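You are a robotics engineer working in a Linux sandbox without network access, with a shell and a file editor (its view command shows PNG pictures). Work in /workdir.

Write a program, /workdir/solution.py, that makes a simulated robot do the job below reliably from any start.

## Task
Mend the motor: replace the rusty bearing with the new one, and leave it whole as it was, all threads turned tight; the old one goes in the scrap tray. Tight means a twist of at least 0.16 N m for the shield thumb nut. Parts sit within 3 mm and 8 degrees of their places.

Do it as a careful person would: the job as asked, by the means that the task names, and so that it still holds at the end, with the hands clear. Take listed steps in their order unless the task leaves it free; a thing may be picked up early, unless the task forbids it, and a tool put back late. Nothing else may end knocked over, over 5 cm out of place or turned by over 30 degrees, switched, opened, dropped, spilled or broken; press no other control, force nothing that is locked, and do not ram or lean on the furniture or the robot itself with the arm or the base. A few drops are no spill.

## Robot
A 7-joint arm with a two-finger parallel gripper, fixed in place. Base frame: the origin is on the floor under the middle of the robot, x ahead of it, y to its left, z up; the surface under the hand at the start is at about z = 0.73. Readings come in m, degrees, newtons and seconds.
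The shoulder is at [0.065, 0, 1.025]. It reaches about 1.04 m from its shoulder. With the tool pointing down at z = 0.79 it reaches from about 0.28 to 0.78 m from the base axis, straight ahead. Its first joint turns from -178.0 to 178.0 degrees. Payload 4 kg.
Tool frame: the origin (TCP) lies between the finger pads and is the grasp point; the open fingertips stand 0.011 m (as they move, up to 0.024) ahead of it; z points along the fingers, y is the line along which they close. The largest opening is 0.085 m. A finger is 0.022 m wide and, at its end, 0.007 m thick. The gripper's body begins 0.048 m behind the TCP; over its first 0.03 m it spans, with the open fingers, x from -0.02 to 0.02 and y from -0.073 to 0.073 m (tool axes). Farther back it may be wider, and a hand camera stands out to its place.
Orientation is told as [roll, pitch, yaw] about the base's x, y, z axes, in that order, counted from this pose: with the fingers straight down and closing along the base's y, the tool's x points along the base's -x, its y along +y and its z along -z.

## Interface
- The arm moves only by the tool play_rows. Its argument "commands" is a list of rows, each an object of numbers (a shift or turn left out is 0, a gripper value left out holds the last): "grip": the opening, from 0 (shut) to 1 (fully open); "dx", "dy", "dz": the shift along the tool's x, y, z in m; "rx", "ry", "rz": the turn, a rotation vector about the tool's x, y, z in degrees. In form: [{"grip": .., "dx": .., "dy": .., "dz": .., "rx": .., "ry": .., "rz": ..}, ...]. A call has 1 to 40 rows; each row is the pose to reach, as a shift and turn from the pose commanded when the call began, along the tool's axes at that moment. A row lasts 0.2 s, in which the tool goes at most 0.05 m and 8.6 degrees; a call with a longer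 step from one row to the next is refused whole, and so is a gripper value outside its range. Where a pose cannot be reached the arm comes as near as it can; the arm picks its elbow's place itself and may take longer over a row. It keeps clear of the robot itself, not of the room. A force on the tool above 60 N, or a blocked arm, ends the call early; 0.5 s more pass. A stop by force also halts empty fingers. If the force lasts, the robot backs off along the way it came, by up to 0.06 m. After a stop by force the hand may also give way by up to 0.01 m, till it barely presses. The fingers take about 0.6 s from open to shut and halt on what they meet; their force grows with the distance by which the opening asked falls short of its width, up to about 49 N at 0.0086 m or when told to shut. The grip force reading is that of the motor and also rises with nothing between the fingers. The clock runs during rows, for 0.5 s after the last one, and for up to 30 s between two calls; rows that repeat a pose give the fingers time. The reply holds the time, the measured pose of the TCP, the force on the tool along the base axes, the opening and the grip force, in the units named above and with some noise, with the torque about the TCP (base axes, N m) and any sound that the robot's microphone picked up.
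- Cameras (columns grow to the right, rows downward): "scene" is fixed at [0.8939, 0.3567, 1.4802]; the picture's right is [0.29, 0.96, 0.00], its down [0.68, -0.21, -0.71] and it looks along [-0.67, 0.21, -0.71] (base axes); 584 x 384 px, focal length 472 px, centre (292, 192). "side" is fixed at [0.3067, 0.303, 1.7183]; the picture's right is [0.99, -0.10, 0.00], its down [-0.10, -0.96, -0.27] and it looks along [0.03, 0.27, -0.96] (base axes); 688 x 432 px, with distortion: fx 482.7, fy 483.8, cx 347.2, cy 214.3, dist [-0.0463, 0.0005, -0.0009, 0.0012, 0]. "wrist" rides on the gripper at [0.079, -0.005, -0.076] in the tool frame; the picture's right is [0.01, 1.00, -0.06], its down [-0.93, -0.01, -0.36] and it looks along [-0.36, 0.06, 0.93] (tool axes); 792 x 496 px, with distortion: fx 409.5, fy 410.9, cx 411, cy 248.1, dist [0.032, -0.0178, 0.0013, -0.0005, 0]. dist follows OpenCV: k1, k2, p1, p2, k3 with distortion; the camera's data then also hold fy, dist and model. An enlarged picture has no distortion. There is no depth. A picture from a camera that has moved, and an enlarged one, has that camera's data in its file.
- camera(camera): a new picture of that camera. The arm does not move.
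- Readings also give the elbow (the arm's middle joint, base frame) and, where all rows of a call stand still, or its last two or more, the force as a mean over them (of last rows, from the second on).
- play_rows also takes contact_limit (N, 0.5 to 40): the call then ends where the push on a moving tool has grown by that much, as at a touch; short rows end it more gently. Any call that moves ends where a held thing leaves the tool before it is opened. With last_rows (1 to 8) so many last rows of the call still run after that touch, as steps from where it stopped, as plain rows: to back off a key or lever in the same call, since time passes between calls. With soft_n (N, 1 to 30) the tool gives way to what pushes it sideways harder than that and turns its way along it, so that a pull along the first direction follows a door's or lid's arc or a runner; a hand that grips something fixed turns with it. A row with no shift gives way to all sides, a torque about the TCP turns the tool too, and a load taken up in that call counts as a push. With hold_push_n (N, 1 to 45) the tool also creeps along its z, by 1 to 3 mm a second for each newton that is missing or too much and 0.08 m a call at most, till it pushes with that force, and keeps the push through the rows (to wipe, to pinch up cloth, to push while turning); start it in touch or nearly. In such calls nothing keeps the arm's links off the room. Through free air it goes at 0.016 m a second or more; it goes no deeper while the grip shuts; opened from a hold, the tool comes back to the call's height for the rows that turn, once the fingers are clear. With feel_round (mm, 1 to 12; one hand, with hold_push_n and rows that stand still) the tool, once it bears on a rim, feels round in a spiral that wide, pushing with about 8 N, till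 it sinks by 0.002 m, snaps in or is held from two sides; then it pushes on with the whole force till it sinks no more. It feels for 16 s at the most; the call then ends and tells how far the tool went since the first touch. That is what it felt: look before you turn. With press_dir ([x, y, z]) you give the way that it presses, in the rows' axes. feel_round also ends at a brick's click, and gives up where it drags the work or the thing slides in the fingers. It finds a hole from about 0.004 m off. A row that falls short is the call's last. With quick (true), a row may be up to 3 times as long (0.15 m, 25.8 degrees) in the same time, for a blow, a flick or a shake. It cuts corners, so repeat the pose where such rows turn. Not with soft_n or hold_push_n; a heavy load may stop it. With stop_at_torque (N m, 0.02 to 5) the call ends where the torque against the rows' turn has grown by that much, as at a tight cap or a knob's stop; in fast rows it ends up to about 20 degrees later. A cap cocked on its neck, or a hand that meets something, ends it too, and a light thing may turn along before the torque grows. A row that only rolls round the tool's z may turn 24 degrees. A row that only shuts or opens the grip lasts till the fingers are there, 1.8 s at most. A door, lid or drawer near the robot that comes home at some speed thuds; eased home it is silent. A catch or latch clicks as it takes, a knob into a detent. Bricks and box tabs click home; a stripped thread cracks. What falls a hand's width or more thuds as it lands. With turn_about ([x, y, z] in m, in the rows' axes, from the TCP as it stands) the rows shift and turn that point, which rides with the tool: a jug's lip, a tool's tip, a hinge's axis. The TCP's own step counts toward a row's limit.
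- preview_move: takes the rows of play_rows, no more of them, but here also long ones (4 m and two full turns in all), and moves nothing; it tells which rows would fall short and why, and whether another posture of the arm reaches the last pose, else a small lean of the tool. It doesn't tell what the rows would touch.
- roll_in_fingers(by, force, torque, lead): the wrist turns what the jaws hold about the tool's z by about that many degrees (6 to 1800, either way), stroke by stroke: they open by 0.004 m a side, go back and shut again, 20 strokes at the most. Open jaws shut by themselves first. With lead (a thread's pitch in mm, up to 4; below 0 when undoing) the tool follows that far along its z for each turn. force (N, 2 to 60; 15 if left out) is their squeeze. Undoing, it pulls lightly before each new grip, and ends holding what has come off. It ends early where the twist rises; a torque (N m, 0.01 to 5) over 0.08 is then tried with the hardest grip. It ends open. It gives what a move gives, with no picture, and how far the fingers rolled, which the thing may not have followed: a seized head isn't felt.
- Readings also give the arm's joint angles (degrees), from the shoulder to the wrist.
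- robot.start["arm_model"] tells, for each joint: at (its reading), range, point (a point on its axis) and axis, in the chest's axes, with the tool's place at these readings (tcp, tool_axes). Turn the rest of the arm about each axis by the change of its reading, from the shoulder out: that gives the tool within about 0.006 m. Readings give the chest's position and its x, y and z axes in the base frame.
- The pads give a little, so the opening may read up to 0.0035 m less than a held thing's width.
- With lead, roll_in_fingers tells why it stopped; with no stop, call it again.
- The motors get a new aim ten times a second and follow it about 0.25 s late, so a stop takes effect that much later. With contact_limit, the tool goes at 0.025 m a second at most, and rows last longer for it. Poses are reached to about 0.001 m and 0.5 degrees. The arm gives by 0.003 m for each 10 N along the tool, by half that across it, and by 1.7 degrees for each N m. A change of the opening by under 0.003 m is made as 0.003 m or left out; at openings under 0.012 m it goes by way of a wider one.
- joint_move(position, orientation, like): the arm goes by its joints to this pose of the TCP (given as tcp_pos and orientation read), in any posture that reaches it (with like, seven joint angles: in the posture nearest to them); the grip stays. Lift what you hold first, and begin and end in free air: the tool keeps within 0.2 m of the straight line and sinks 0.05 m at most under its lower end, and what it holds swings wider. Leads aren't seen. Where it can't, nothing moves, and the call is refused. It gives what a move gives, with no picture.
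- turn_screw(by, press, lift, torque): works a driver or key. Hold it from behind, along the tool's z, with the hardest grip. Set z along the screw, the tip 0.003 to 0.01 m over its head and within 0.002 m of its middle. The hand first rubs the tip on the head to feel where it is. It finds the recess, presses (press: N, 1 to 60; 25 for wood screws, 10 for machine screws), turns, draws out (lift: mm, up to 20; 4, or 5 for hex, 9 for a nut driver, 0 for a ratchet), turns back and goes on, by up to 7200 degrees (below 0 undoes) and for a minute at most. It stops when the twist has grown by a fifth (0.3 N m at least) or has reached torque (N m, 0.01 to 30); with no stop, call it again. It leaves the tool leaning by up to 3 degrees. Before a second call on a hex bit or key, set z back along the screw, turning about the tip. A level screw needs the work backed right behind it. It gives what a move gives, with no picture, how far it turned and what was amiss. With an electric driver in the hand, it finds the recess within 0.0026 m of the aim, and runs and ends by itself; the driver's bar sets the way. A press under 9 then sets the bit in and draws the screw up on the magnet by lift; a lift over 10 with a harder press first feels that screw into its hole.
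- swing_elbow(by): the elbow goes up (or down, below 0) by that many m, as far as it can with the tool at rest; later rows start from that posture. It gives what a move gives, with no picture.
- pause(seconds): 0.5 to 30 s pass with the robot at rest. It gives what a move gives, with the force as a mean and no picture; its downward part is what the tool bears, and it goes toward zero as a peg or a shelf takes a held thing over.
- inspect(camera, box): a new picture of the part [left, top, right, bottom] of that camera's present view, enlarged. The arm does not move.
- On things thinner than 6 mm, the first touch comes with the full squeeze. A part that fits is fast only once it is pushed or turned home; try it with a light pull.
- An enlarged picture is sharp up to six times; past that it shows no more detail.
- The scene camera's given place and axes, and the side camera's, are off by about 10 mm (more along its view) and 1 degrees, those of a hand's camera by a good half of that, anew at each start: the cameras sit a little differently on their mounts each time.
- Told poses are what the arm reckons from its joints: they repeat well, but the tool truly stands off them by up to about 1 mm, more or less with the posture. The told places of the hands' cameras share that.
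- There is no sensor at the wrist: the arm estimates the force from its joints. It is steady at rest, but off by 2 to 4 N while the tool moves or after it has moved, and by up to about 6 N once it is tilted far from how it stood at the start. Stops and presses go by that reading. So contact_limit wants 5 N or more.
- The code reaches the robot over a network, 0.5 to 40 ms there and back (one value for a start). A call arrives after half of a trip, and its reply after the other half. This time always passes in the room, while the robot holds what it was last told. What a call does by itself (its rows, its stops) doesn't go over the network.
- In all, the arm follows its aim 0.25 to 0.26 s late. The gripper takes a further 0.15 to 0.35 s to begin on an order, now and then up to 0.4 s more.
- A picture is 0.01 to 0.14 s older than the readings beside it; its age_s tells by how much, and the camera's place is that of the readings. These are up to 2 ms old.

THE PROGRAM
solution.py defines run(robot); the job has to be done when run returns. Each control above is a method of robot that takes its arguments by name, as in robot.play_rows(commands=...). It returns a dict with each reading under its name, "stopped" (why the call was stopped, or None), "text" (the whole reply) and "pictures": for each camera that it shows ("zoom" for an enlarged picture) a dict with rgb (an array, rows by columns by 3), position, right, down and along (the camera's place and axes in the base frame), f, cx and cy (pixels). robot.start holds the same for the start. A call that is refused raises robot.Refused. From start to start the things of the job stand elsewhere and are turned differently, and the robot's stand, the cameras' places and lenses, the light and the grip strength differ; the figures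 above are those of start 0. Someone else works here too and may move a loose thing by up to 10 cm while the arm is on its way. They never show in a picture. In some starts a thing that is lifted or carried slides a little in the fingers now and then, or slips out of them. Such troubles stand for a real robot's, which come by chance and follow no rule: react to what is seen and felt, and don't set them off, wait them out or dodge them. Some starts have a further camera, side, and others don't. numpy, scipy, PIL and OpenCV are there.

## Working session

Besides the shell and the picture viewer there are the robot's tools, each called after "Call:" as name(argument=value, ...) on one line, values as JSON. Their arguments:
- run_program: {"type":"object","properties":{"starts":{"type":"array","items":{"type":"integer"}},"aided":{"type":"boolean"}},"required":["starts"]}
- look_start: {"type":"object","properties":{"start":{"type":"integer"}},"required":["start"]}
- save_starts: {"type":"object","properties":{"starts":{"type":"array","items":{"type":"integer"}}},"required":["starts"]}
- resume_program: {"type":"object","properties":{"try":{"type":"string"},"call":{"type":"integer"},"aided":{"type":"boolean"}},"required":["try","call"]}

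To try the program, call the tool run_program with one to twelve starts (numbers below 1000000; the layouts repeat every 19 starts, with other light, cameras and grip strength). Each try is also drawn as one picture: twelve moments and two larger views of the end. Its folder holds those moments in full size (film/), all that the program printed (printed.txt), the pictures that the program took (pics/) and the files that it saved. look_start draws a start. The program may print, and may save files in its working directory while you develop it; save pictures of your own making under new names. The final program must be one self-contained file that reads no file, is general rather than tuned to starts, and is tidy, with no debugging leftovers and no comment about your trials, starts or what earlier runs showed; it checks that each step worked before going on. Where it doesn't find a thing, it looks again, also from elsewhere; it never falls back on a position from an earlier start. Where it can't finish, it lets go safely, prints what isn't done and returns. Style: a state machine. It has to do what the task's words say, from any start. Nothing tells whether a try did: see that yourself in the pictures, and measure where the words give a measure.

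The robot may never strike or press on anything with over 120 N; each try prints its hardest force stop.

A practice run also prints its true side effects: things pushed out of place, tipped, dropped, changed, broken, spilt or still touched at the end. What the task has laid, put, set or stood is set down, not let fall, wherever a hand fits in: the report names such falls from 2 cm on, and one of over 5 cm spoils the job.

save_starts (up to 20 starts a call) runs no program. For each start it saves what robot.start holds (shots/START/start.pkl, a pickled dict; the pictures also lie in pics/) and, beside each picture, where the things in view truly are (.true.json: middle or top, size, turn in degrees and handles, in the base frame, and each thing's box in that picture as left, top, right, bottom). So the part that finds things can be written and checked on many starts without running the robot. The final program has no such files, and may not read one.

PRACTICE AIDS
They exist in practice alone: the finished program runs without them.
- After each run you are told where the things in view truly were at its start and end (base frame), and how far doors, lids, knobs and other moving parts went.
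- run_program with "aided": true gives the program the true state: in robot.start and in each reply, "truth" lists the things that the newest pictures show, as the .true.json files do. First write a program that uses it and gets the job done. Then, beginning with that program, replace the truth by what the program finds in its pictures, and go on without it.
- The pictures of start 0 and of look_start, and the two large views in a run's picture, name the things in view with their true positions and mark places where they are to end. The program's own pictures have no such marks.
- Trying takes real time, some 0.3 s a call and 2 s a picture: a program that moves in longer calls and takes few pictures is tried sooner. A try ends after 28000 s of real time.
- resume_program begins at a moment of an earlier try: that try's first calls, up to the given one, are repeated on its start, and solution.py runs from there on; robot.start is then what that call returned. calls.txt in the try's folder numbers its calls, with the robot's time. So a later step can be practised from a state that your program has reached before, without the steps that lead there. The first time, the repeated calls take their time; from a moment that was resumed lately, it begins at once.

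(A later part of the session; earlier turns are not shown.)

```bash
cd /workdir; mkdir -p dev; cat > dev/lib.py <<'EOF'
import math, pickle
import numpy as np, cv2
from scipy.spatial.transform import Rotation as Rot
R0=np.diag([-1.,1.,-1.])
def rot_of(o): return Rot.from_euler('xyz',o,degrees=True).as_matrix()@R0
def down(yaw): return rot_of([0,0,yaw])
def euler_of(R): return Rot.from_matrix(R@R0.T).as_euler('xyz',degrees=True)
class Arm:
    def __init__(s,robot):
        s.r=robot; s.last=robot.start; s.n=0; s.truth={}
        s.take(robot.start)
    def take(s,rep):
        if 'tcp_pos' in rep: s.last=rep
        return rep
    @property
    def p(s): return np.array(s.last['tcp_pos'])
    @property
    def R(s): return rot_of(s.last['orientation'])
    def show(s,tag=''):
        l=s.last
        print(tag,'t',l['t'],'p',l['tcp_pos'],'o',l['orientation'],'F',l['contact_force'],'T',l['wrist_torque'],'w',l['gripper_width'],l['grip_force'],'j7',l['joint angles'][6],l['stopped'], [x for x in l['text'].split('\n') if x.split(':')[0] not in ('t','tcp_pos','orientation','contact_force','wrist_torque','gripper_width','grip_force','joint angles','elbow','chest position','chest axes')])
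    def rows(s,rows,**k): return s.take(s.r.play_rows(commands=rows,**k))
    def move(s,p,R=None,step=0.04,grip=None,hold=0,**k):
        R=s.R if R is None else R
        Rc=s.R
        d=Rc.T@(np.array(p)-s.p); rv=Rot.from_matrix(Rc.T@R).as_rotvec(degrees=True)
        n=max(1,math.ceil(np.linalg.norm(d)/step),math.ceil(np.linalg.norm(rv)/8))
        n=min(n,40-hold)
        rows=[]
        for i in list(range(1,n+1))+[n]*hold:
            f=i/n
            row=dict(zip(('dx','dy','dz','rx','ry','rz'),map(float,np.r_[d*f,rv*f])))
            if grip is not None: row['grip']=grip
            rows.append(row)
        return s.rows(rows,**k)
    def grip(s,w,n=1): return s.rows([{'grip':float(np.clip(w/0.085,0,1))}]*n)
    def pic(s,name,cam='wrist',box=None):
        rep=s.r.camera(camera=cam) if box is None else s.r.inspect(camera=cam,box=[int(b) for b in box])
        pc=rep['pictures'][cam if box is None else 'zoom']
        pickle.dump(dict(pic=pc,truth=rep.get('truth'),p=s.p,R=s.R),open(name+'.pkl','wb'))
        s.lastpic=rep
        return pc
def project(pc,P):
    P=np.atleast_2d(P)-pc['position']
    x=P@pc['right'];y=P@pc['down'];z=P@pc['along'];x=x/z;y=y/z
    if pc.get('dist') is not None:
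        k1,k2,p1,p2,k3=pc['dist'];r2=x*x+y*y;g=1+k1*r2+k2*r2**2+k3*r2**3
        x,y=x*g+2*p1*x*y+p2*(r2+2*x*x),y*g+p1*(r2+2*y*y)+2*p2*x*y
    return np.c_[pc['f']*x+pc['cx'],pc.get('fy',pc['f'])*y+pc['cy']]
EOF
cat dev/lib.py > solution.py; cat >> solution.py <<'EOF'
def run(robot):
    a=Arm(robot)
    print([m for m in dir(robot) if not m.startswith('_')])
    a.pic('leaf_side','side',[160,0,390,130])
    a.pic('leaf_scene','scene',[360,10,580,250])
    M=np.array([0.254,0.585,0.81])
    r=a.move([0.2,0.55,1.05],down(90)); a.show(); print(r.keys(), r['pictures'].keys(), r['text'])
    r=a.move([0.2,0.62,1.0],rot_of([0,-35,95])); a.show()
    pc=a.pic('leaf')
    a.pic('leafz1',box=[100,0,450,250]); a.pic('leafz2',box=[380,0,730,250])
    a.pic('leafz3',box=[100,200,450,450]); a.pic('leafz4',box=[380,200,730,450])
    a.move([0.2,0.55,1.0],down(90))
    for yaw in (99,189,9,-60):
        a.move(M+[0,0,0.14],down((yaw+a.last['orientation'][2]%360)/2 if yaw==9 else yaw));
        a.move(M+[0,0,0.14],down(yaw)); a.show()
        pc=a.pic(f'm{yaw}')
        u,v=project(pc,M)[0]
        a.pic(f'mz{yaw}',box=[u-200,v-125,u+200,v+125])
    a.move(M+[0,0,0.14],down(20))
    a.move(M+[0,0,0.14],down(99))
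    a.move(M+[0.02,-0.12,0.09],rot_of([0,-30,99])); a.show()
    pc=a.pic('side')
    u,v=project(pc,M)[0]
    a.pic(f'sidez',box=[u-160,v-100,u+160,v+100])
    print(a.lastpic['text'], {k:v for k,v in a.lastpic['pictures']['zoom'].items() if k!='rgb'}, a.lastpic['pictures']['zoom']['rgb'].shape)
    print(a.lastpic.get('truth'))
EOF
```

```text
(no output)
```

Call:
run_program(starts=[0], aided=true)

```text
start 0: the program ran to its end; ended at 24 s after 31 calls; force stops 0; side effects: none; picture: runs/002_start0/film.png
truly, at the start (base frame, m): new bearing middle [0.418, 0.512, 0.747], turned 9.0 degrees; motor end shield middle [0.254, 0.585, 0.806], turned 9.0 degrees; motor fan middle [0.253, 0.592, 0.831], turned 9.0 degrees; shield thumb nut middle [0.197, 0.576, 0.81], turned 120.0 degrees; shield thumb nut middle [0.311, 0.595, 0.809], turned -115.0 degrees; shaft cap middle [0.254, 0.585, 0.859], turned 9.0 degrees; motor scrap top [0.533, 0.531, 0.746], turned 9.0 degrees; fan motor middle [0.254, 0.585, 0.802], turned 9.0 degrees; motor job board middle [0.256, 0.576, 0.736], turned 9.0 degrees
truly, at the end (base frame, m): new bearing middle [0.418, 0.512, 0.747], turned 9.0 degrees; motor end shield middle [0.254, 0.585, 0.806], turned 9.0 degrees; motor fan middle [0.253, 0.592, 0.831], turned 9.0 degrees; shield thumb nut middle [0.197, 0.576, 0.81], turned 120.0 degrees; shield thumb nut middle [0.311, 0.595, 0.809], turned -115.0 degrees; shaft cap middle [0.254, 0.585, 0.859], turned 9.0 degrees; motor scrap top [0.533, 0.531, 0.746], turned 9.0 degrees; fan motor middle [0.254, 0.585, 0.802], turned 9.0 degrees; motor job board middle [0.256, 0.576, 0.736], turned 9.0 degrees; scrap tray middle [0.533, 0.531,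 0.753], turned 9.0 degrees
1, -0.3, 0.9] T [0.02, -0.1, 0.05] w 0.0853 0.1 j7 175.0 None ['out of reach, approached as far as the arm can: row 1 (row 1: joint 6, 7 at its end (1 is at the shoulder); short by 0.0 m and 7.0 degrees)', "joints allow a turn about the tool's z of: [350.0, 0.0]"]
 t 14.2 p [0.2537, 0.5852, 0.9495] o [0.0, 0.2, 8.7] F [1.3, -1.1, 0.3] T [0.21, 0.13, 0.02] w 0.0853 0.1 j7 87.1 None ["joints allow a turn about the tool's z of: [280.0, -90.0]"]
 t 17.4 p [0.2539, 0.5852, 0.9504] o [0.1, 0.0, -59.8] F [-0.5, -0.1, 1.4] T [-0.06, -0.14, -0.06] w 0.0853 0.0 j7 20.0 None ["joints allow a turn about the tool's z of: [210.0, -160.0]"]
 t 24.1 p [0.2741, 0.4647, 0.9002] o [-0.2, -30.5, 98.9] F [0.9, 1.5, -0.2] T [-0.18, 0.36, -0.07] w 0.0853 0.1 j7 154.0 None ["joints allow a turn about the tool's z of: [330.0, -20.0]"]
2.49 times; it has an f, cx and cy of its own {'position': array([0.296 , 0.3597, 0.9259]), 'right': array([-0.981 , -0.1897,  0.0422]), 'down': array([-0.0859,  0.6185,  0.7811]), 'along': array([-0.1742,  0.7626, -0.6231]), 'f': 1018.2, 'cx': 422.6, 'cy': 40.4, 'age_s': 0.039} (498, 792, 3)
[{'name': 'new bearing', 'centre': [0.418, 0.512, 0.747], 'size': [0.031, 0.031, 0.01], 'yaw': 9.0, 'tilt': 0, 'foot_top_z': [0.742, 0.752]}, {'name': 'motor end shield', 'centre': [0.254, 0.585, 0.806], 'size': [0.136, 0.089, 0.019], 'yaw': 9.0, 'tilt': 0, 'foot_top_z': [0.796, 0.815]}, {'name': 'motor fan', 'centre': [0.253, 0.592, 0.831], 'size': [0.151, 0.141, 0.042], 'yaw': 9.0, 'tilt': 0, 'foot_top_z': [0.809, 0.852]}, {'name': 'shield thumb nut', 'centre': [0.197, 0.576, 0.81], 'size': [0.021, 0.021, 0.015], 'yaw': 120.0, 'tilt': 0, 'foot_top_z': [0.802, 0.817]}, {'name': 'shield thumb nut', 'centre': [0.311, 0.595, 0.809], 'size': [0.021, 0.021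, 0.015], 'yaw': -115.0, 'tilt': 0, 'foot_top_z': [0.801, 0.817]}, {'name': 'shaft cap', 'centre': [0.254, 0.585, 0.859], 'size': [0.021, 0.021, 0.014], 'yaw': 9.0, 'tilt': 0, 'foot_top_z': [0.852, 0.867]}, {'name': 'motor scrap', 'top': [0.533, 0.531, 0.746], 'size': [0.098, 0.072], 'yaw': 9.0}, {'name': 'fan motor', 'centre': [0.254, 0.585, 0.802], 'size': [0.154, 0.119, 0.119], 'yaw': 9.0, 'tilt': 0, 'foot_top_z': [0.742, 0.861]}, {'name': 'motor job board', 'centre': [0.256, 0.576, 0.736], 'size': [0.656, 0.326, 0.012], 'yaw': 9.0, 'tilt': 0, 'foot_top_z': [0.73, 0.742]}, {'name': 'scrap tray', 'centre': [0.533, 0.531, 0.753], 'size': [0.104, 0.078, 0.021], 'yaw': 9.0, 'tilt': 0, 'foot_top_z': [0.742, 0.763]}]
```

```bash
cd /workdir; ls runs runs/002_start0 runs/002_start0/pics; cat runs/002_start0/calls.txt | cut -c1-200 | head -12; head -c 2500 runs/002_start0/printed.txt
cat > dev/mont.py <<'EOF'
import sys,pickle,cv2,numpy as np
# mont.py out cols width files...
out,cols,W=sys.argv[1],int(sys.argv[2]),int(sys.argv[3])
ims=[]
for f in sys.argv[4:]:
    if f.endswith('.pkl'): im=pickle.load(open(f,'rb'))['pic']['rgb'][:,:,::-1].copy()
    else: im=cv2.imread(f)
    H=int(W*496/792)
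    s=min(W/im.shape[1],H/im.shape[0]); im=cv2.resize(im,None,fx=s,fy=s,interpolation=cv2.INTER_AREA)[:H,:W]
    c=np.zeros((H,W,3),np.uint8); c[:im.shape[0],:im.shape[1]]=im
    cv2.putText(c,f.split('/')[-1][:-4],(4,14),0,0.45,(0,255,255),1); ims.append(c)
while len(ims)%cols: ims.append(ims[0]*0)
cv2.imwrite(out,np.vstack([np.hstack(ims[i:i+cols]) for i in range(0,len(ims),cols)]))
EOF
cd runs/002_start0; python3 ../../dev/mont.py /tmp/m.png 2 792 leafz?.pkl; python3 ../../dev/mont.py /tmp/m2.png 2 792 mz*.pkl sidez.pkl m99.pkl
```

```text
runs:
002_start0

runs/002_start0:
calls.txt
film
film.png
leaf.pkl
leaf_scene.pkl
leaf_side.pkl
leafz1.pkl
leafz2.pkl
leafz3.pkl
leafz4.pkl
m-60.pkl
m189.pkl
m9.pkl
m99.pkl
mz-60.pkl
mz189.pkl
mz9.pkl
mz99.pkl
pics
printed.txt
side.pkl
sidez.pkl
solution.py

runs/002_start0/pics:
000_scene.json
000_scene.png
000_side.json
000_side.png
000_wrist.json
000_wrist.png
001_zoom.json
001_zoom.png
002_zoom.json
002_zoom.png
005_wrist.json
005_wrist.png
006_zoom.json
006_zoom.png
007_zoom.json
007_zoom.png
008_zoom.json
008_zoom.png
009_zoom.json
009_zoom.png
014_wrist.json
014_wrist.png
015_zoom.json
015_zoom.png
018_wrist.json
018_wrist.png
019_zoom.json
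019_zoom.png
023_wrist.json
023_wrist.png
024_zoom.json
024_zoom.png
027_wrist.json
027_wrist.png
028_zoom.json
028_zoom.png
033_wrist.json
033_wrist.png
034_zoom.json
034_zoom.png
1 0.0 s inspect
2 0.1 s inspect
3 3.3 s play_rows
4 4.8 s play_rows
5 4.8 s camera
6 4.9 s inspect
7 4.9 s inspect
8 4.9 s inspect
9 5.0 s inspect
10 6.5 s play_rows
11 8.2 s play_rows
12 8.9 s play_rows
['Refused', 'start']
 t 3.3 p [0.2008, 0.5495, 1.05] o [0.3, 0.2, 89.9] F [-0.8, 0.7, 2.1] T [-0.11, -0.06, 0.06] w 0.0853 0.0 j7 175.6 None ["joints allow a turn about the tool's z of: [360.0, 0.0]"]
dict_keys(['stopped', 'text', 't', 'tcp_pos', 'orientation', 'contact_force', 'wrist_torque', 'gripper_width', 'grip_force', 'joint angles', 'elbow', "joints allow a turn about the tool's z of", 'chest position', 'chest axes', 'truth', 'pictures']) dict_keys([]) t: 3.3
tcp_pos: [0.2008, 0.5495, 1.05]
orientation: [0.3, 0.2, 89.9]
contact_force: [-0.8, 0.7, 2.1]
wrist_torque: [-0.11, -0.06, 0.06]
gripper_width: 0.0853
grip_force: 0.0
joint angles: [55.9, 45.0, -51.9, 51.7, 33.7, 95.7, 175.6]
elbow: [0.2312, 0.2391, 1.3261]
joints allow a turn about the tool's z of: [360.0, 0.0]
chest position: [-0.0, 0.0001, 1.0248]
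chest axes: [[1.0, 0.0, 0.0], [0.0, 1.0, 0.0], [0.0, 0.0, 1.0]]
 t 4.8 p [0.1989, 0.6201, 1.0005] o [-0.5, -35.2, 95.5] F [0.9, 1.2, 0.6] T [-0.31, 0.32, -0.17] w 0.0853 0.2 j7 156.8 None ["joints allow a turn about the tool's z of: [360.0, -20.0]"]
 t 8.9 p [0.2537, 0.5843, 0.9506] o [-0.2, 0.1, 98.9] F [1.3, -0.3, 1.1] T [0.03, 0.07, 0.12] w 0.0853 0.0 j7 174.8 None ["joints allow a turn about the tool's z of: [360.0, 0.0]"]
 t 10.8 p [0.2545, 0.5846, 0.9501] o [-0.2, 0.1, 99.9] F [-0.1, -0.3, 0.9] T [0.02, -0.1, 0.05] w 0.0853 0.1 j7 175.0 None ['out of reach, approached as far as the arm can: row 1 (row 1: joint 6, 7 at its end (1 is at the shoulder); short by 0.0 m and 7.0 degrees)', "joints allow a turn about the tool's z of: [350.0, 0.0]"]
 t 14.2 p [0.2537, 0.5852, 0.9495] o [0.0, 0.2, 8.7] F [1.3, -1.1, 0.3] T [0.21, 0.13, 0.02] w 0.0853 0.1 j7 87.1 None ["joints allow a turn about the tool's z of: [280.0, -90.0]"]
 t 17.4 p [0.2539, 0.5852, 0.9504] o [0.1, 0.0, -59.8] F [-0.5, -0.1, 1.4] T [-0.06, -0.14, -0.06] w 0.0853 0.0 j7 20.0 None ["joints allow a turn about the tool's z of: [210.0, -160.0]"]
 t 24.1 p [0.2741, 0.4647, 0.9002] o [-0.2, -30.5, 98.9] F [0.9, 1.5, -0.2] T [-0.18, 0.36, -0.07] w 0.0853 0.1 j7 154.0 None ["joints allow a turn about the tool's z of: [330.0, -20.0]"]
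2.49 times; it has an f, cx and cy of its own {'position': array([0.296 , 0.3597, 0.9259]), 'right': array([-0.981 , -0.1897,  0.0422]), 'down': array([-0.0859,  0.6185,  0.7811]), 'along': array([-0.1742,  0.7626, -0.6231]), 'f': 1018.2, 'cx': 422.6, 'cy': 40.4, 'age_s': 0.039} (498, 792, 3)
[{'name': 'new bearing', 'centre': [0.418, 0.512, 0.747], 'size': [0
```

View /tmp/m.png

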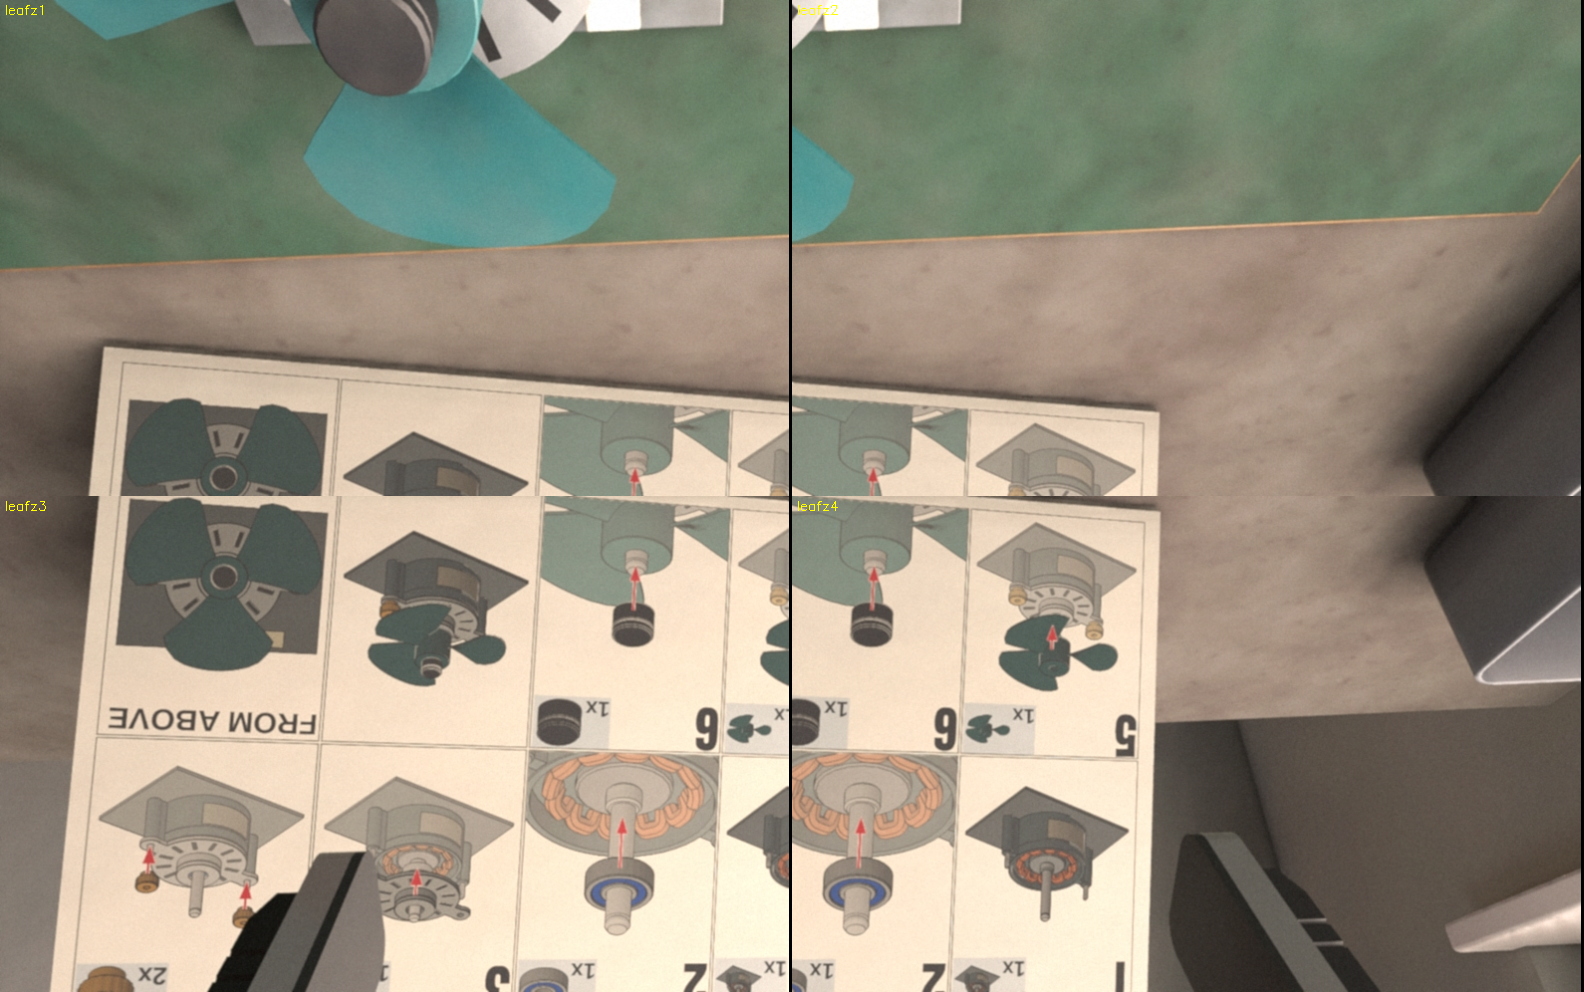

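View /tmp/m2.png

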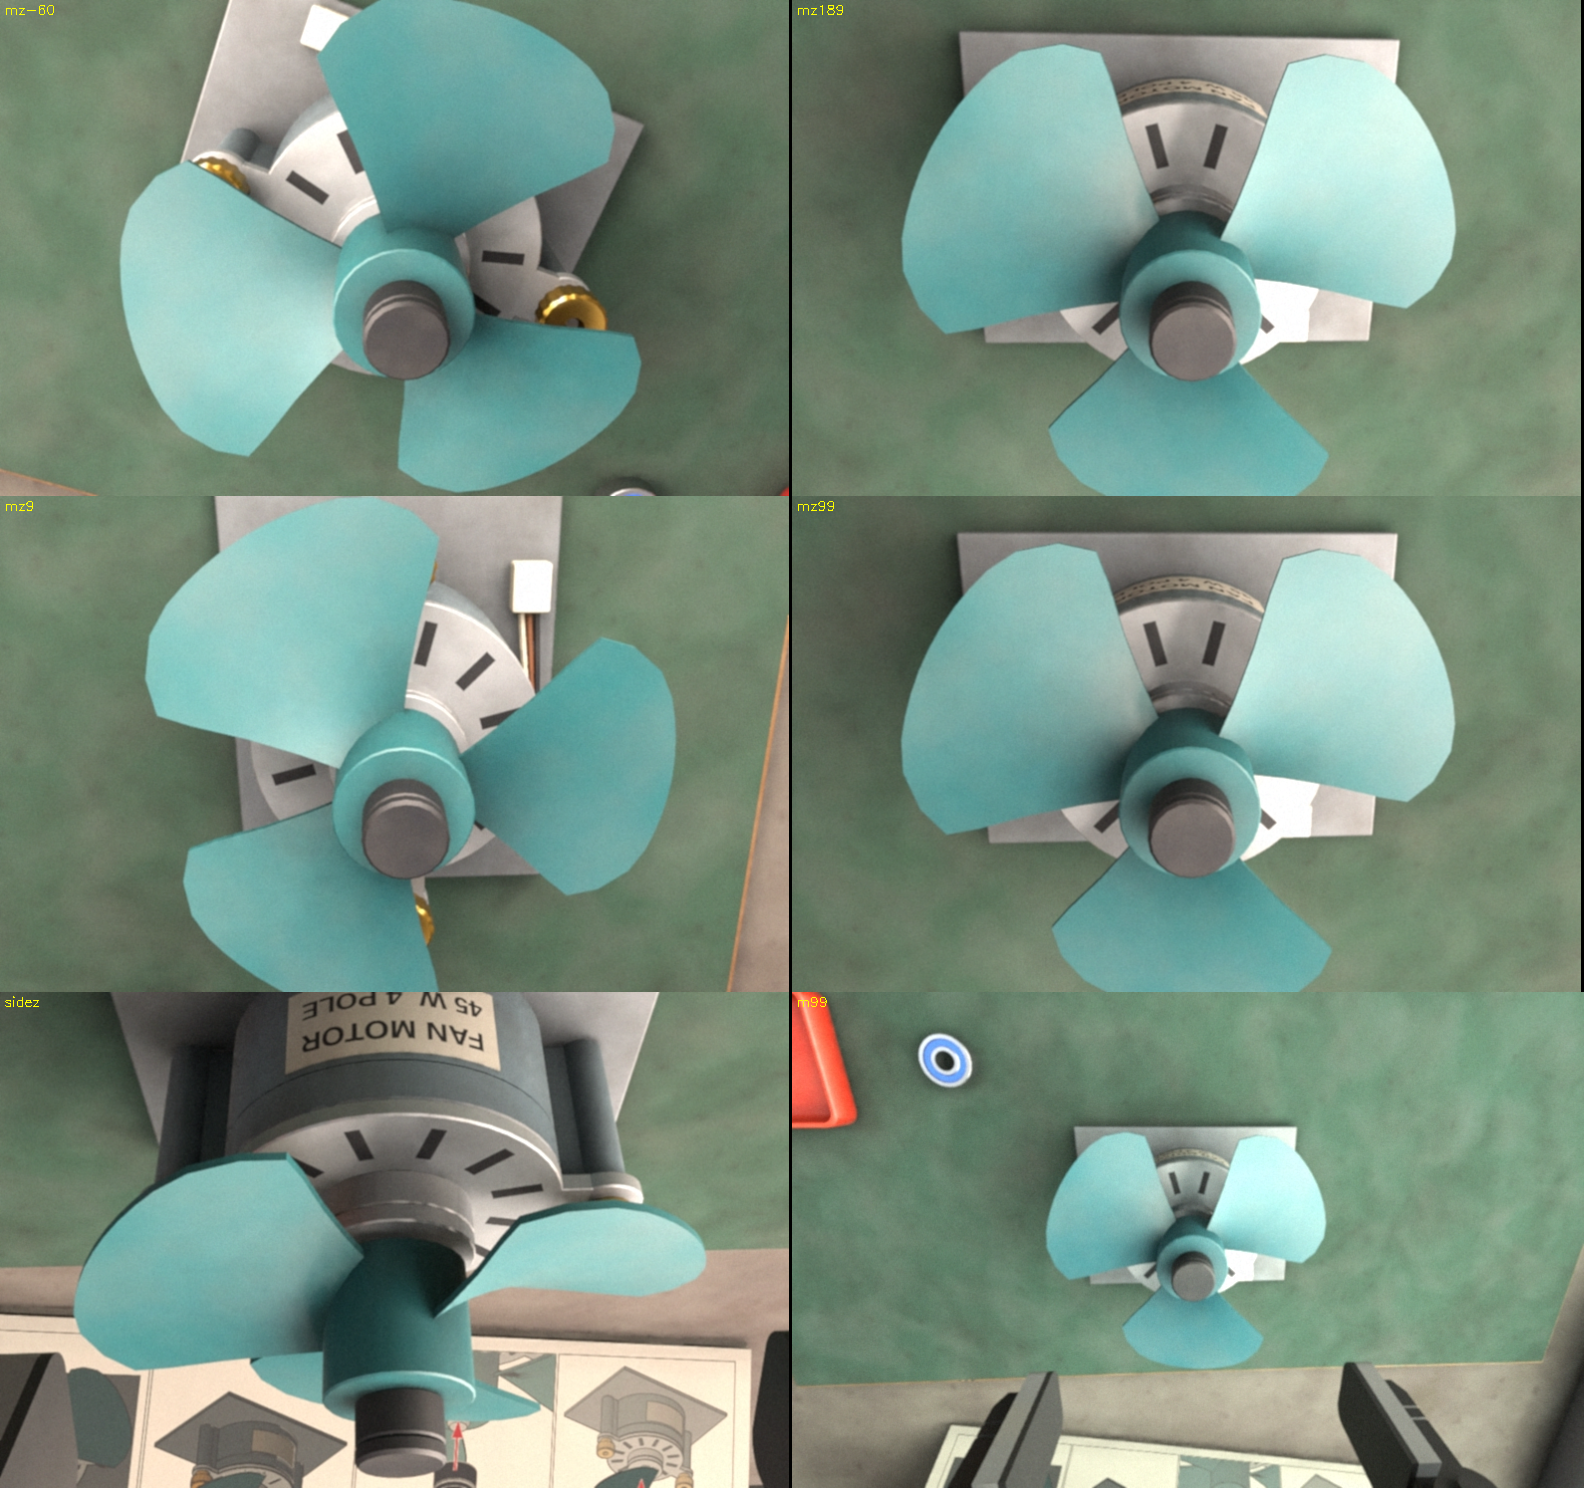

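```bash
cd /workdir
cat >> dev/lib.py <<'EOF'
def tip(w): return 0.011+math.sqrt(0.055**2-(0.035465-(0.0853-w)/2)**2)-0.042039
def things(a,name):
    return [t for t in a.r.camera(camera='scene')['truth'] if t['name']==name]
def fine(a,p,R,n=2,**k):
    a.move(p,R,**k)
    for i in range(n): a.move(p,R)
def zoom(a,name,P,half=0.06):
    pc=a.r.camera(camera='wrist')['pictures']['wrist']
    u,v=project(pc,P)[0]; h=half*pc['f']/((np.array(P)-pc['position'])@pc['along'])
    return a.pic(name,box=[max(0,u-h*1.6),max(0,v-h),min(792,u+h*1.6),min(496,v+h)])
EOF
sed -i "s/'chest position','chest axes')\])/'chest position','chest axes',\"joints allow a turn about the tool's z of\")])/" dev/lib.py
cat dev/lib.py > solution.py; cat >> solution.py <<'EOF'
def run(robot):
    a=Arm(robot)
    M=np.array([0.254,0.5853,0.742]); psi=9; s=0.9625
    Rb=Rot.from_euler('z',psi,degrees=True).as_matrix()
    B=lambda x,y,z: M+Rb@[x,y,z]
    R=down(psi-90)
    a.move(B(0,0,0.2),R,grip=0.5); a.show()
    for i in range(3):
        a.move(B(0,0,0.2),R); a.show('corr')
    zoom(a,'cap0',B(0,0,.12),0.04)
    z=0.117*s+tip(0.021)
    fine(a,B(0,0,z),R,step=0.02); a.show('at cap')
    a.grip(0.0,3); a.show('grip')
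    for i in range(8):
        a.rows([{'dz':-0.002}]*3); a.show('pull')
    a.move(B(0,0,0.2),R); a.show()
    a.pic('capheld')
    zoom(a,'fan0',B(0,0,.12),0.04)
    a.move(B(0.13,0.1,0.2),R)
    a.move(B(0.13,0.1,0.04),R)
    a.move(B(0.13,0.1,0.02),R,step=0.002,contact_limit=6); a.show('put')
    a.grip(0.04,2); a.show()
    a.move(B(0.13,0.1,0.1),R,grip=1)
    zoom(a,'capdown',B(0.13,0.1,.01),0.04)
    a.move(B(0.13,0.1,0.2),R,grip=0.65)
    a.move(B(0,0,0.2),R)
    z=0.102*s+tip(0.035)
    fine(a,B(0,0,z),R,step=0.005,contact_limit=8); a.show('at fan')
    a.grip(0.0,3); a.show('grip')
    for i in range(6):
        a.rows([{'dz':-0.002}]*3); a.show('pull')
    a.move(B(0,0,0.2),R,step=0.005); a.show()
    a.pic('fanheld')
    a.move(B(-0.22,0.05,0.2),R)
    a.move(B(-0.22,0.05,0.07),R)
    a.move(B(-0.22,0.05,0.04),R,step=0.002,contact_limit=6); a.show('put')
    a.grip(0.055,2); a.show()
    a.move(B(-0.22,0.05,0.2),R,grip=1)
    zoom(a,'fandown',B(-0.22,0.05,.02),0.1)
    a.move(B(0,0,0.2),R)
    zoom(a,'shield0',B(0,0,.08),0.06)
    a.move(B(0,0,0.2),down(psi))
    zoom(a,'shield1',B(0,0,.08),0.08)
    a.move(B(0,0,0.2),down(psi+70))
    a.move(B(-0.03,-0.09,0.12),rot_of([0,-40,psi+70])); a.show()
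    zoom(a,'shield2',B(0,0,.08),0.05)
    a.move(B(0,0,0.2),down(psi+70))
    a.move(B(0,0,0.2),R)
EOF
```

```text
(no output)
```

Call:
run_program(starts=[0], aided=true)

```text
start 0: the program ran to its end; ended at 81 s after 62 calls; force stops 0; side effects: motor cap was dropped, not set down; picture: runs/003_start0/film.png
truly, at the start (base frame, m): new bearing middle [0.418, 0.512, 0.747], turned 9.0 degrees; motor end shield middle [0.254, 0.585, 0.806], turned 9.0 degrees; motor fan middle [0.253, 0.592, 0.831], turned 9.0 degrees; shield thumb nut middle [0.197, 0.576, 0.81], turned 120.0 degrees; shield thumb nut middle [0.311, 0.595, 0.809], turned -115.0 degrees; shaft cap middle [0.254, 0.585, 0.859], turned 9.0 degrees; motor scrap top [0.533, 0.531, 0.746], turned 9.0 degrees; fan motor middle [0.254, 0.585, 0.802], turned 9.0 degrees; motor job board middle [0.256, 0.576, 0.736], turned 9.0 degrees
truly, at the end (base frame, m): new bearing middle [0.418, 0.512, 0.747], turned 9.0 degrees; motor end shield middle [0.254, 0.585, 0.806], turned 9.0 degrees; motor fan middle [0.028, 0.606, 0.763], turned 9.0 degrees; shield thumb nut middle [0.197, 0.576, 0.81], turned 120.0 degrees; shield thumb nut middle [0.311, 0.595, 0.809], turned -115.0 degrees; shaft cap middle [0.335, 0.668, 0.749], turned 8.0 degrees; rusty bearing middle [0.254, 0.585, 0.805], turned 9.0 degrees; motor scrap top [0.533, 0.531, 0.746], turned 9.0 degrees; fan motor middle [0.254, 0.585, 0.802], turned 9.0 degrees; motor job board middle [0.256, 0.576, 0.736], turned 9.0 degrees; scrap tray middle [0.533, 0.531, 0.753], turned 9.0 degrees; motor leaflet middle [0.227, 0.923, 0.863], turned -2.0 degrees
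, 1.0] T [0.08, -0.01, 0.14] w 0.0213 48.3 j7 31.4 None ['out of reach, approached as far as the arm can: row 10 (row 10: joint 4 at its end (1 is at the shoulder); short by 0.005 m and 0.0 degrees)']
 t 28.5 p [0.3341, 0.668, 0.8752] o [0.7, 0.6, -81.1] F [0.2, -1.1, 0.8] T [0.09, 0.0, 0.13] w 0.04 0.1 j7 31.4 None ['mean force: [0.28, -1.08, 0.86]', 'heard: thud']
at fan t 38.5 p [0.2541, 0.5849, 0.8628] o [-0.1, 0.1, -81.0] F [-0.8, -2.4, 0.8] T [0.28, -0.18, 0.05] w 0.0551 0.0 j7 46.1 None []
grip t 40.7 p [0.2541, 0.5849, 0.863] o [-0.1, 0.1, -81.0] F [-0.6, -2.5, 0.8] T [0.29, -0.2, 0.06] w 0.0365 49.0 j7 46.1 None ['mean force: [-0.71, -2.49, 0.78]']
pull t 41.8 p [0.254, 0.585, 0.8646] o [-0.1, 0.1, -81.0] F [-0.7, -2.2, -0.6] T [0.26, -0.15, 0.0] w 0.0365 48.6 j7 46.0 None ['mean force: [-0.56, -2.15, -0.56]']
pull t 42.9 p [0.2542, 0.5848, 0.8664] o [-0.1, 0.1, -81.0] F [0.0, -2.3, -1.2] T [0.27, -0.03, -0.04] w 0.0365 48.5 j7 46.0 None ['mean force: [-0.12, -2.27, -1.07]']
pull t 44.1 p [0.2541, 0.5849, 0.8683] o [-0.1, 0.1, -81.0] F [0.0, -2.2, -1.2] T [0.25, 0.0, -0.05] w 0.0365 48.5 j7 45.9 None ['mean force: [-0.01, -2.22, -1.2]']
pull t 45.2 p [0.2542, 0.585, 0.8713] o [-0.1, 0.1, -81.0] F [0.1, -2.4, -1.3] T [0.33, 0.0, -0.04] w 0.0365 49.0 j7 45.8 None ['mean force: [0.26, -2.33, -1.31]']
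pull t 46.3 p [0.2542, 0.5849, 0.8731] o [-0.1, 0.1, -81.0] F [0.3, -2.2, -1.6] T [0.26, 0.0, -0.05] w 0.0365 48.8 j7 45.7 None ['mean force: [0.28, -2.24, -1.54]']
pull t 47.4 p [0.2541, 0.5847, 0.8747] o [-0.1, 0.1, -81.0] F [0.8, -2.2, -1.1] T [0.23, 0.09, -0.04] w 0.0365 48.6 j7 45.7 None ['mean force: [0.75, -2.1, -1.13]']
 t 50.7 p [0.2539, 0.586, 0.9428] o [-0.1, 0.1, -81.0] F [0.7, -1.3, -0.9] T [0.34, 0.04, -0.04] w 0.0365 48.6 j7 42.8 None []
put t 58.1 p [0.0287, 0.5997, 0.7956] o [-0.1, -0.1, -80.9] F [0.0, -1.3, 1.4] T [0.14, 0.0, 0.08] w 0.0365 48.6 j7 25.7 stopped in row 12: the force on the tool changed by as much as was asked; the commanded pose now lies on the row's line, as far along as the tool got ["stopped in row 12: the force on the tool changed by as much as was asked; the commanded pose now lies on the row's line, as far along as the tool got"]
 t 59.5 p [0.0287, 0.5997, 0.7956] o [-0.1, -0.1, -80.9] F [-0.1, -1.0, 1.1] T [0.15, -0.01, 0.09] w 0.0556 0.1 j7 25.7 None ['mean force: [-0.04, -1.04, 1.17]']
 t 73.0 p [0.2377, 0.4922, 0.8632] o [0.5, -40.3, 78.9] F [-0.8, 1.3, 1.1] T [-0.35, 0.18, -0.28] w 0.0853 0.0 j7 147.5 None []
```

```bash
cd /workdir/runs/003_start0; head -18 printed.txt | cut -c1-150; python3 ../../dev/mont.py /tmp/m.png 2 700 capheld.pkl fan0.pkl fanheld.pkl fandown.pkl shield1.pkl shield2.pkl
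```

```text
 t 3.5 p [0.2533, 0.5853, 0.9424] o [0.1, 0.2, -81.0] F [-0.5, 0.6, 1.5] T [-0.1, -0.1, 0.04] w 0.0429 0.0 j7 34.6 None []
corr t 5.0 p [0.2548, 0.5854, 0.9417] o [-0.1, -0.2, -81.0] F [-0.7, 0.8, 1.5] T [-0.18, -0.13, 0.02] w 0.0429 0.2 j7 34.6 None []
corr t 5.7 p [0.2548, 0.5853, 0.9417] o [-0.1, -0.2, -81.0] F [-0.7, 0.9, 1.6] T [-0.19, -0.13, 0.01] w 0.0429 0.1 j7 34.6 None []
corr t 6.4 p [0.253, 0.5845, 0.9422] o [0.1, 0.2, -81.0] F [-0.2, 0.8, 1.3] T [-0.15, -0.09, -0.05] w 0.0429 0.0 j7 34.6 None []
at cap t 9.2 p [0.254, 0.5856, 0.8787] o [0.0, 0.1, -81.1] F [0.4, -0.7, 1.7] T [0.05, -0.07, 0.09] w 0.0429 0.1 j7 35.9 None []
grip t 10.9 p [0.2544, 0.5856, 0.8789] o [0.0, 0.1, -80.7] F [-1.5, -0.8, 2.0] T [0.06, -0.07, 0.05] w 0.0213 48.7 j7 36.4 None ['mean force: [-0.66, 
pull t 12.1 p [0.2544, 0.5856, 0.8789] o [0.0, 0.0, -80.7] F [-0.4, 0.0, -2.9] T [0.08, -0.1, 0.06] w 0.0213 49.0 j7 36.3 None ['mean force: [-0.53, 0
pull t 13.2 p [0.2544, 0.5856, 0.8789] o [0.0, 0.0, -80.7] F [0.1, 0.2, -8.3] T [0.08, -0.1, 0.06] w 0.0213 48.9 j7 36.3 None ['mean force: [0.07, 0.4
pull t 14.3 p [0.2544, 0.5856, 0.8789] o [0.0, 0.0, -80.7] F [0.2, 0.0, -10.3] T [0.08, -0.1, 0.06] w 0.0213 49.0 j7 36.2 None ['mean force: [0.18, 0.
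pull t 15.4 p [0.2546, 0.5853, 0.8873] o [0.1, 0.1, -80.7] F [-0.8, -1.0, 2.7] T [0.19, -0.18, 0.1] w 0.0213 48.7 j7 36.1 None ['mean force: [-0.61, -
pull t 16.5 p [0.2545, 0.5854, 0.8884] o [0.0, 0.1, -80.7] F [-1.7, -1.3, 1.9] T [0.21, -0.35, 0.02] w 0.0213 48.7 j7 36.1 None ['mean force: [-1.67, 
pull t 17.6 p [0.2544, 0.5855, 0.8901] o [0.0, 0.1, -80.7] F [-1.4, -1.3, 1.1] T [0.2, -0.28, -0.01] w 0.0213 48.4 j7 36.1 None ['mean force: [-1.41, 
pull t 18.8 p [0.2543, 0.5853, 0.8923] o [0.0, 0.1, -80.7] F [-1.6, -1.5, 1.4] T [0.24, -0.35, 0.01] w 0.0213 48.6 j7 36.0 None ['mean force: [-1.53, 
pull t 19.9 p [0.2544, 0.5854, 0.8941] o [0.0, 0.1, -80.7] F [-1.0, -1.8, 1.2] T [0.27, -0.29, -0.05] w 0.0213 48.7 j7 36.0 None ['mean force: [-1.0, 
 t 20.8 p [0.2543, 0.5851, 0.9428] o [0.0, 0.0, -81.2] F [0.3, -0.1, 0.1] T [-0.03, -0.04, 0.04] w 0.0213 48.6 j7 34.5 None []
put t 27.2 p [0.3343, 0.6679, 0.8751] o [0.7, 0.5, -81.1] F [0.2, -1.1, 1.0] T [0.08, -0.01, 0.14] w 0.0213 48.3 j7 31.4 None ['out of reach, approach
 t 28.5 p [0.3341, 0.668, 0.8752] o [0.7, 0.6, -81.1] F [0.2, -1.1, 0.8] T [0.09, 0.0, 0.13] w 0.04 0.1 j7 31.4 None ['mean force: [0.28, -1.08, 0.86]
at fan t 38.5 p [0.2541, 0.5849, 0.8628] o [-0.1, 0.1, -81.0] F [-0.8, -2.4, 0.8] T [0.28, -0.18, 0.05] w 0.0551 0.0 j7 46.1 None []
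```

View /tmp/m.png

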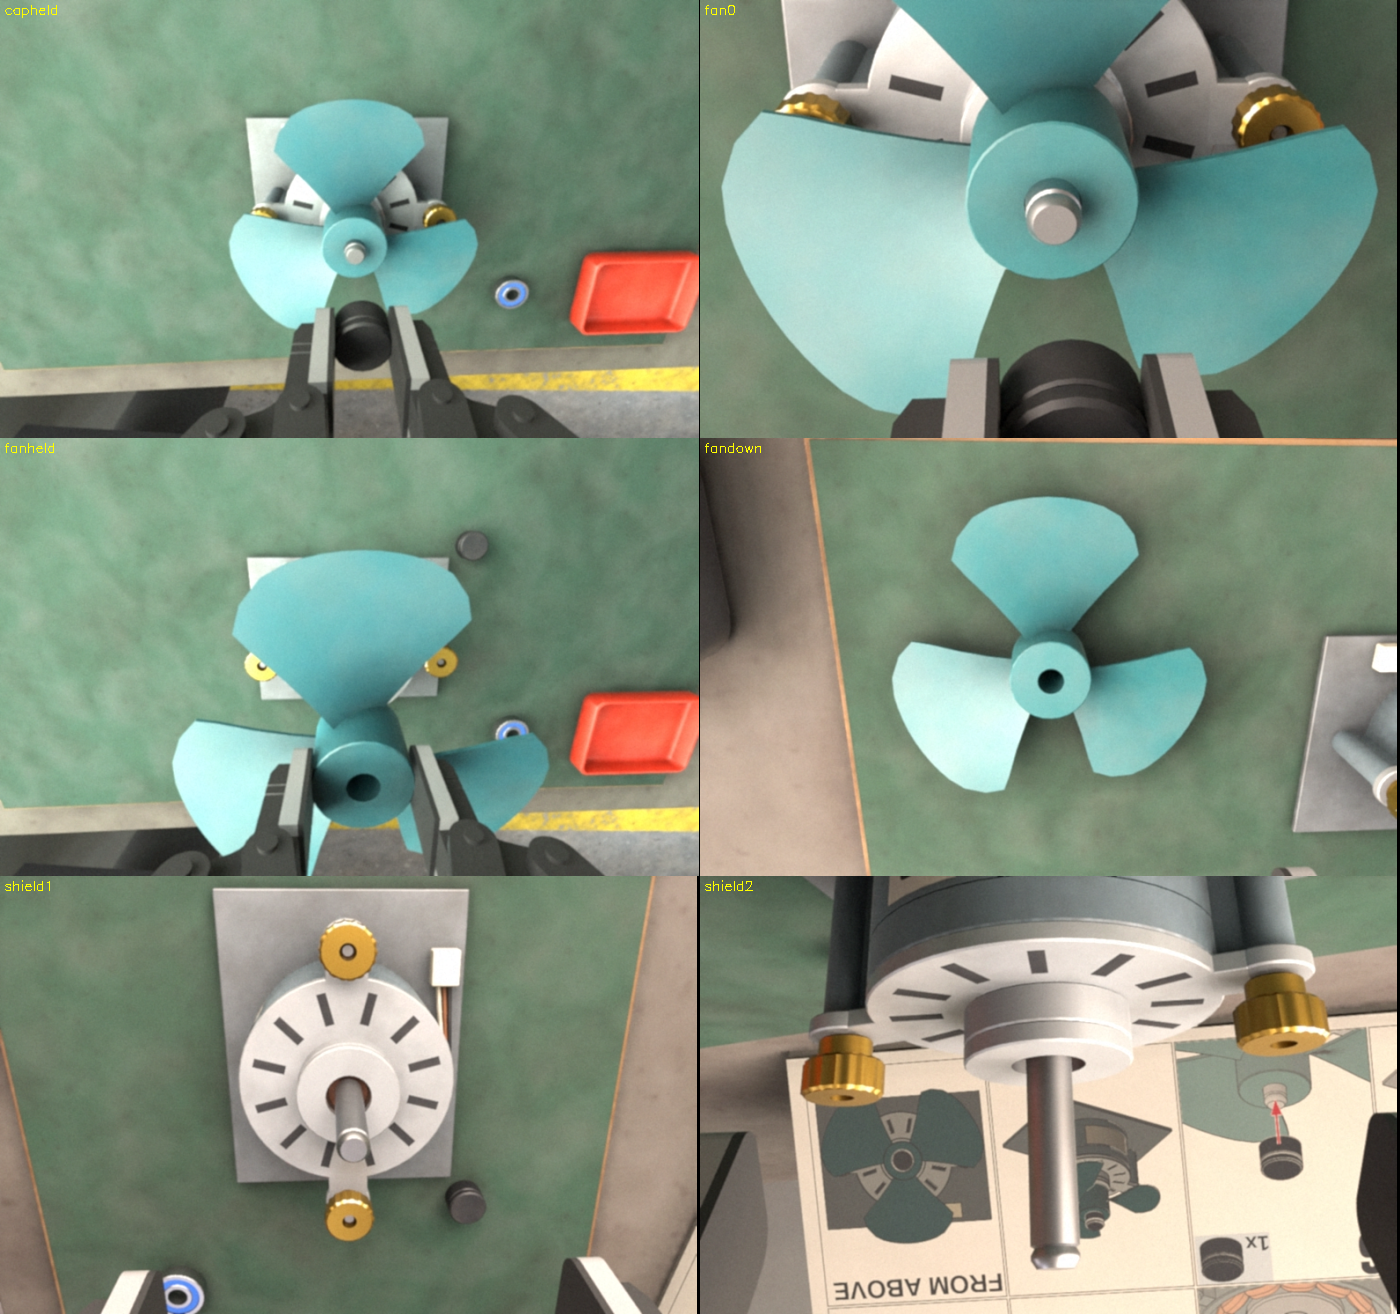

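```bash
cd /workdir
cat dev/lib.py > solution.py; cat >> solution.py <<'EOF'
def tr(a,name):
    print('   ',[(t['centre'],t['yaw'],t['tilt']) for t in a.r.camera(camera='wrist')['truth'] if t['name']==name])
def run(robot):
    a=Arm(robot)
    M=np.array([0.254,0.5853,0.742]); psi=9.3; s=0.9625
    Rb=Rot.from_euler('z',psi,degrees=True).as_matrix()
    B=lambda x,y,z: M+Rb@[x,y,z]
    def jm(p,yaw):
        a.take(robot.joint_move(position=[float(x) for x in p],orientation=[0,0,yaw],like=a.last['joint angles'])); a.show('jm'); print(np.round(p,4),a.last['joint angles'])
    R=down(psi-90)
    print(robot.preview_move(commands=[{'dx':0.15,'dy':0.15}]))
    a.grip(0.036)
    jm(B(0.06*s,0,0.15),psi-90)
    jm(B(0.06*s,0,0.13),psi-90)
    jm(B(0.06*s,0,0.13),psi)
    R=down(psi)
    z=0.066*s+tip(0.021)
    a.rows([{'dz':(0.13-z)*i/10} for i in range(1,11)],contact_limit=8); a.show('at nut')
    a.pic('nutopen')
    for i in range(12):
        a.take(robot.roll_in_fingers(by=-180,force=30,torque=1.0,lead=-1.0)); a.show('roll'); tr(a,'shield thumb nut')
        if a.last['grip_force']>5: break
    a.pic('nutend')
EOF
```

```text
(no output)
```

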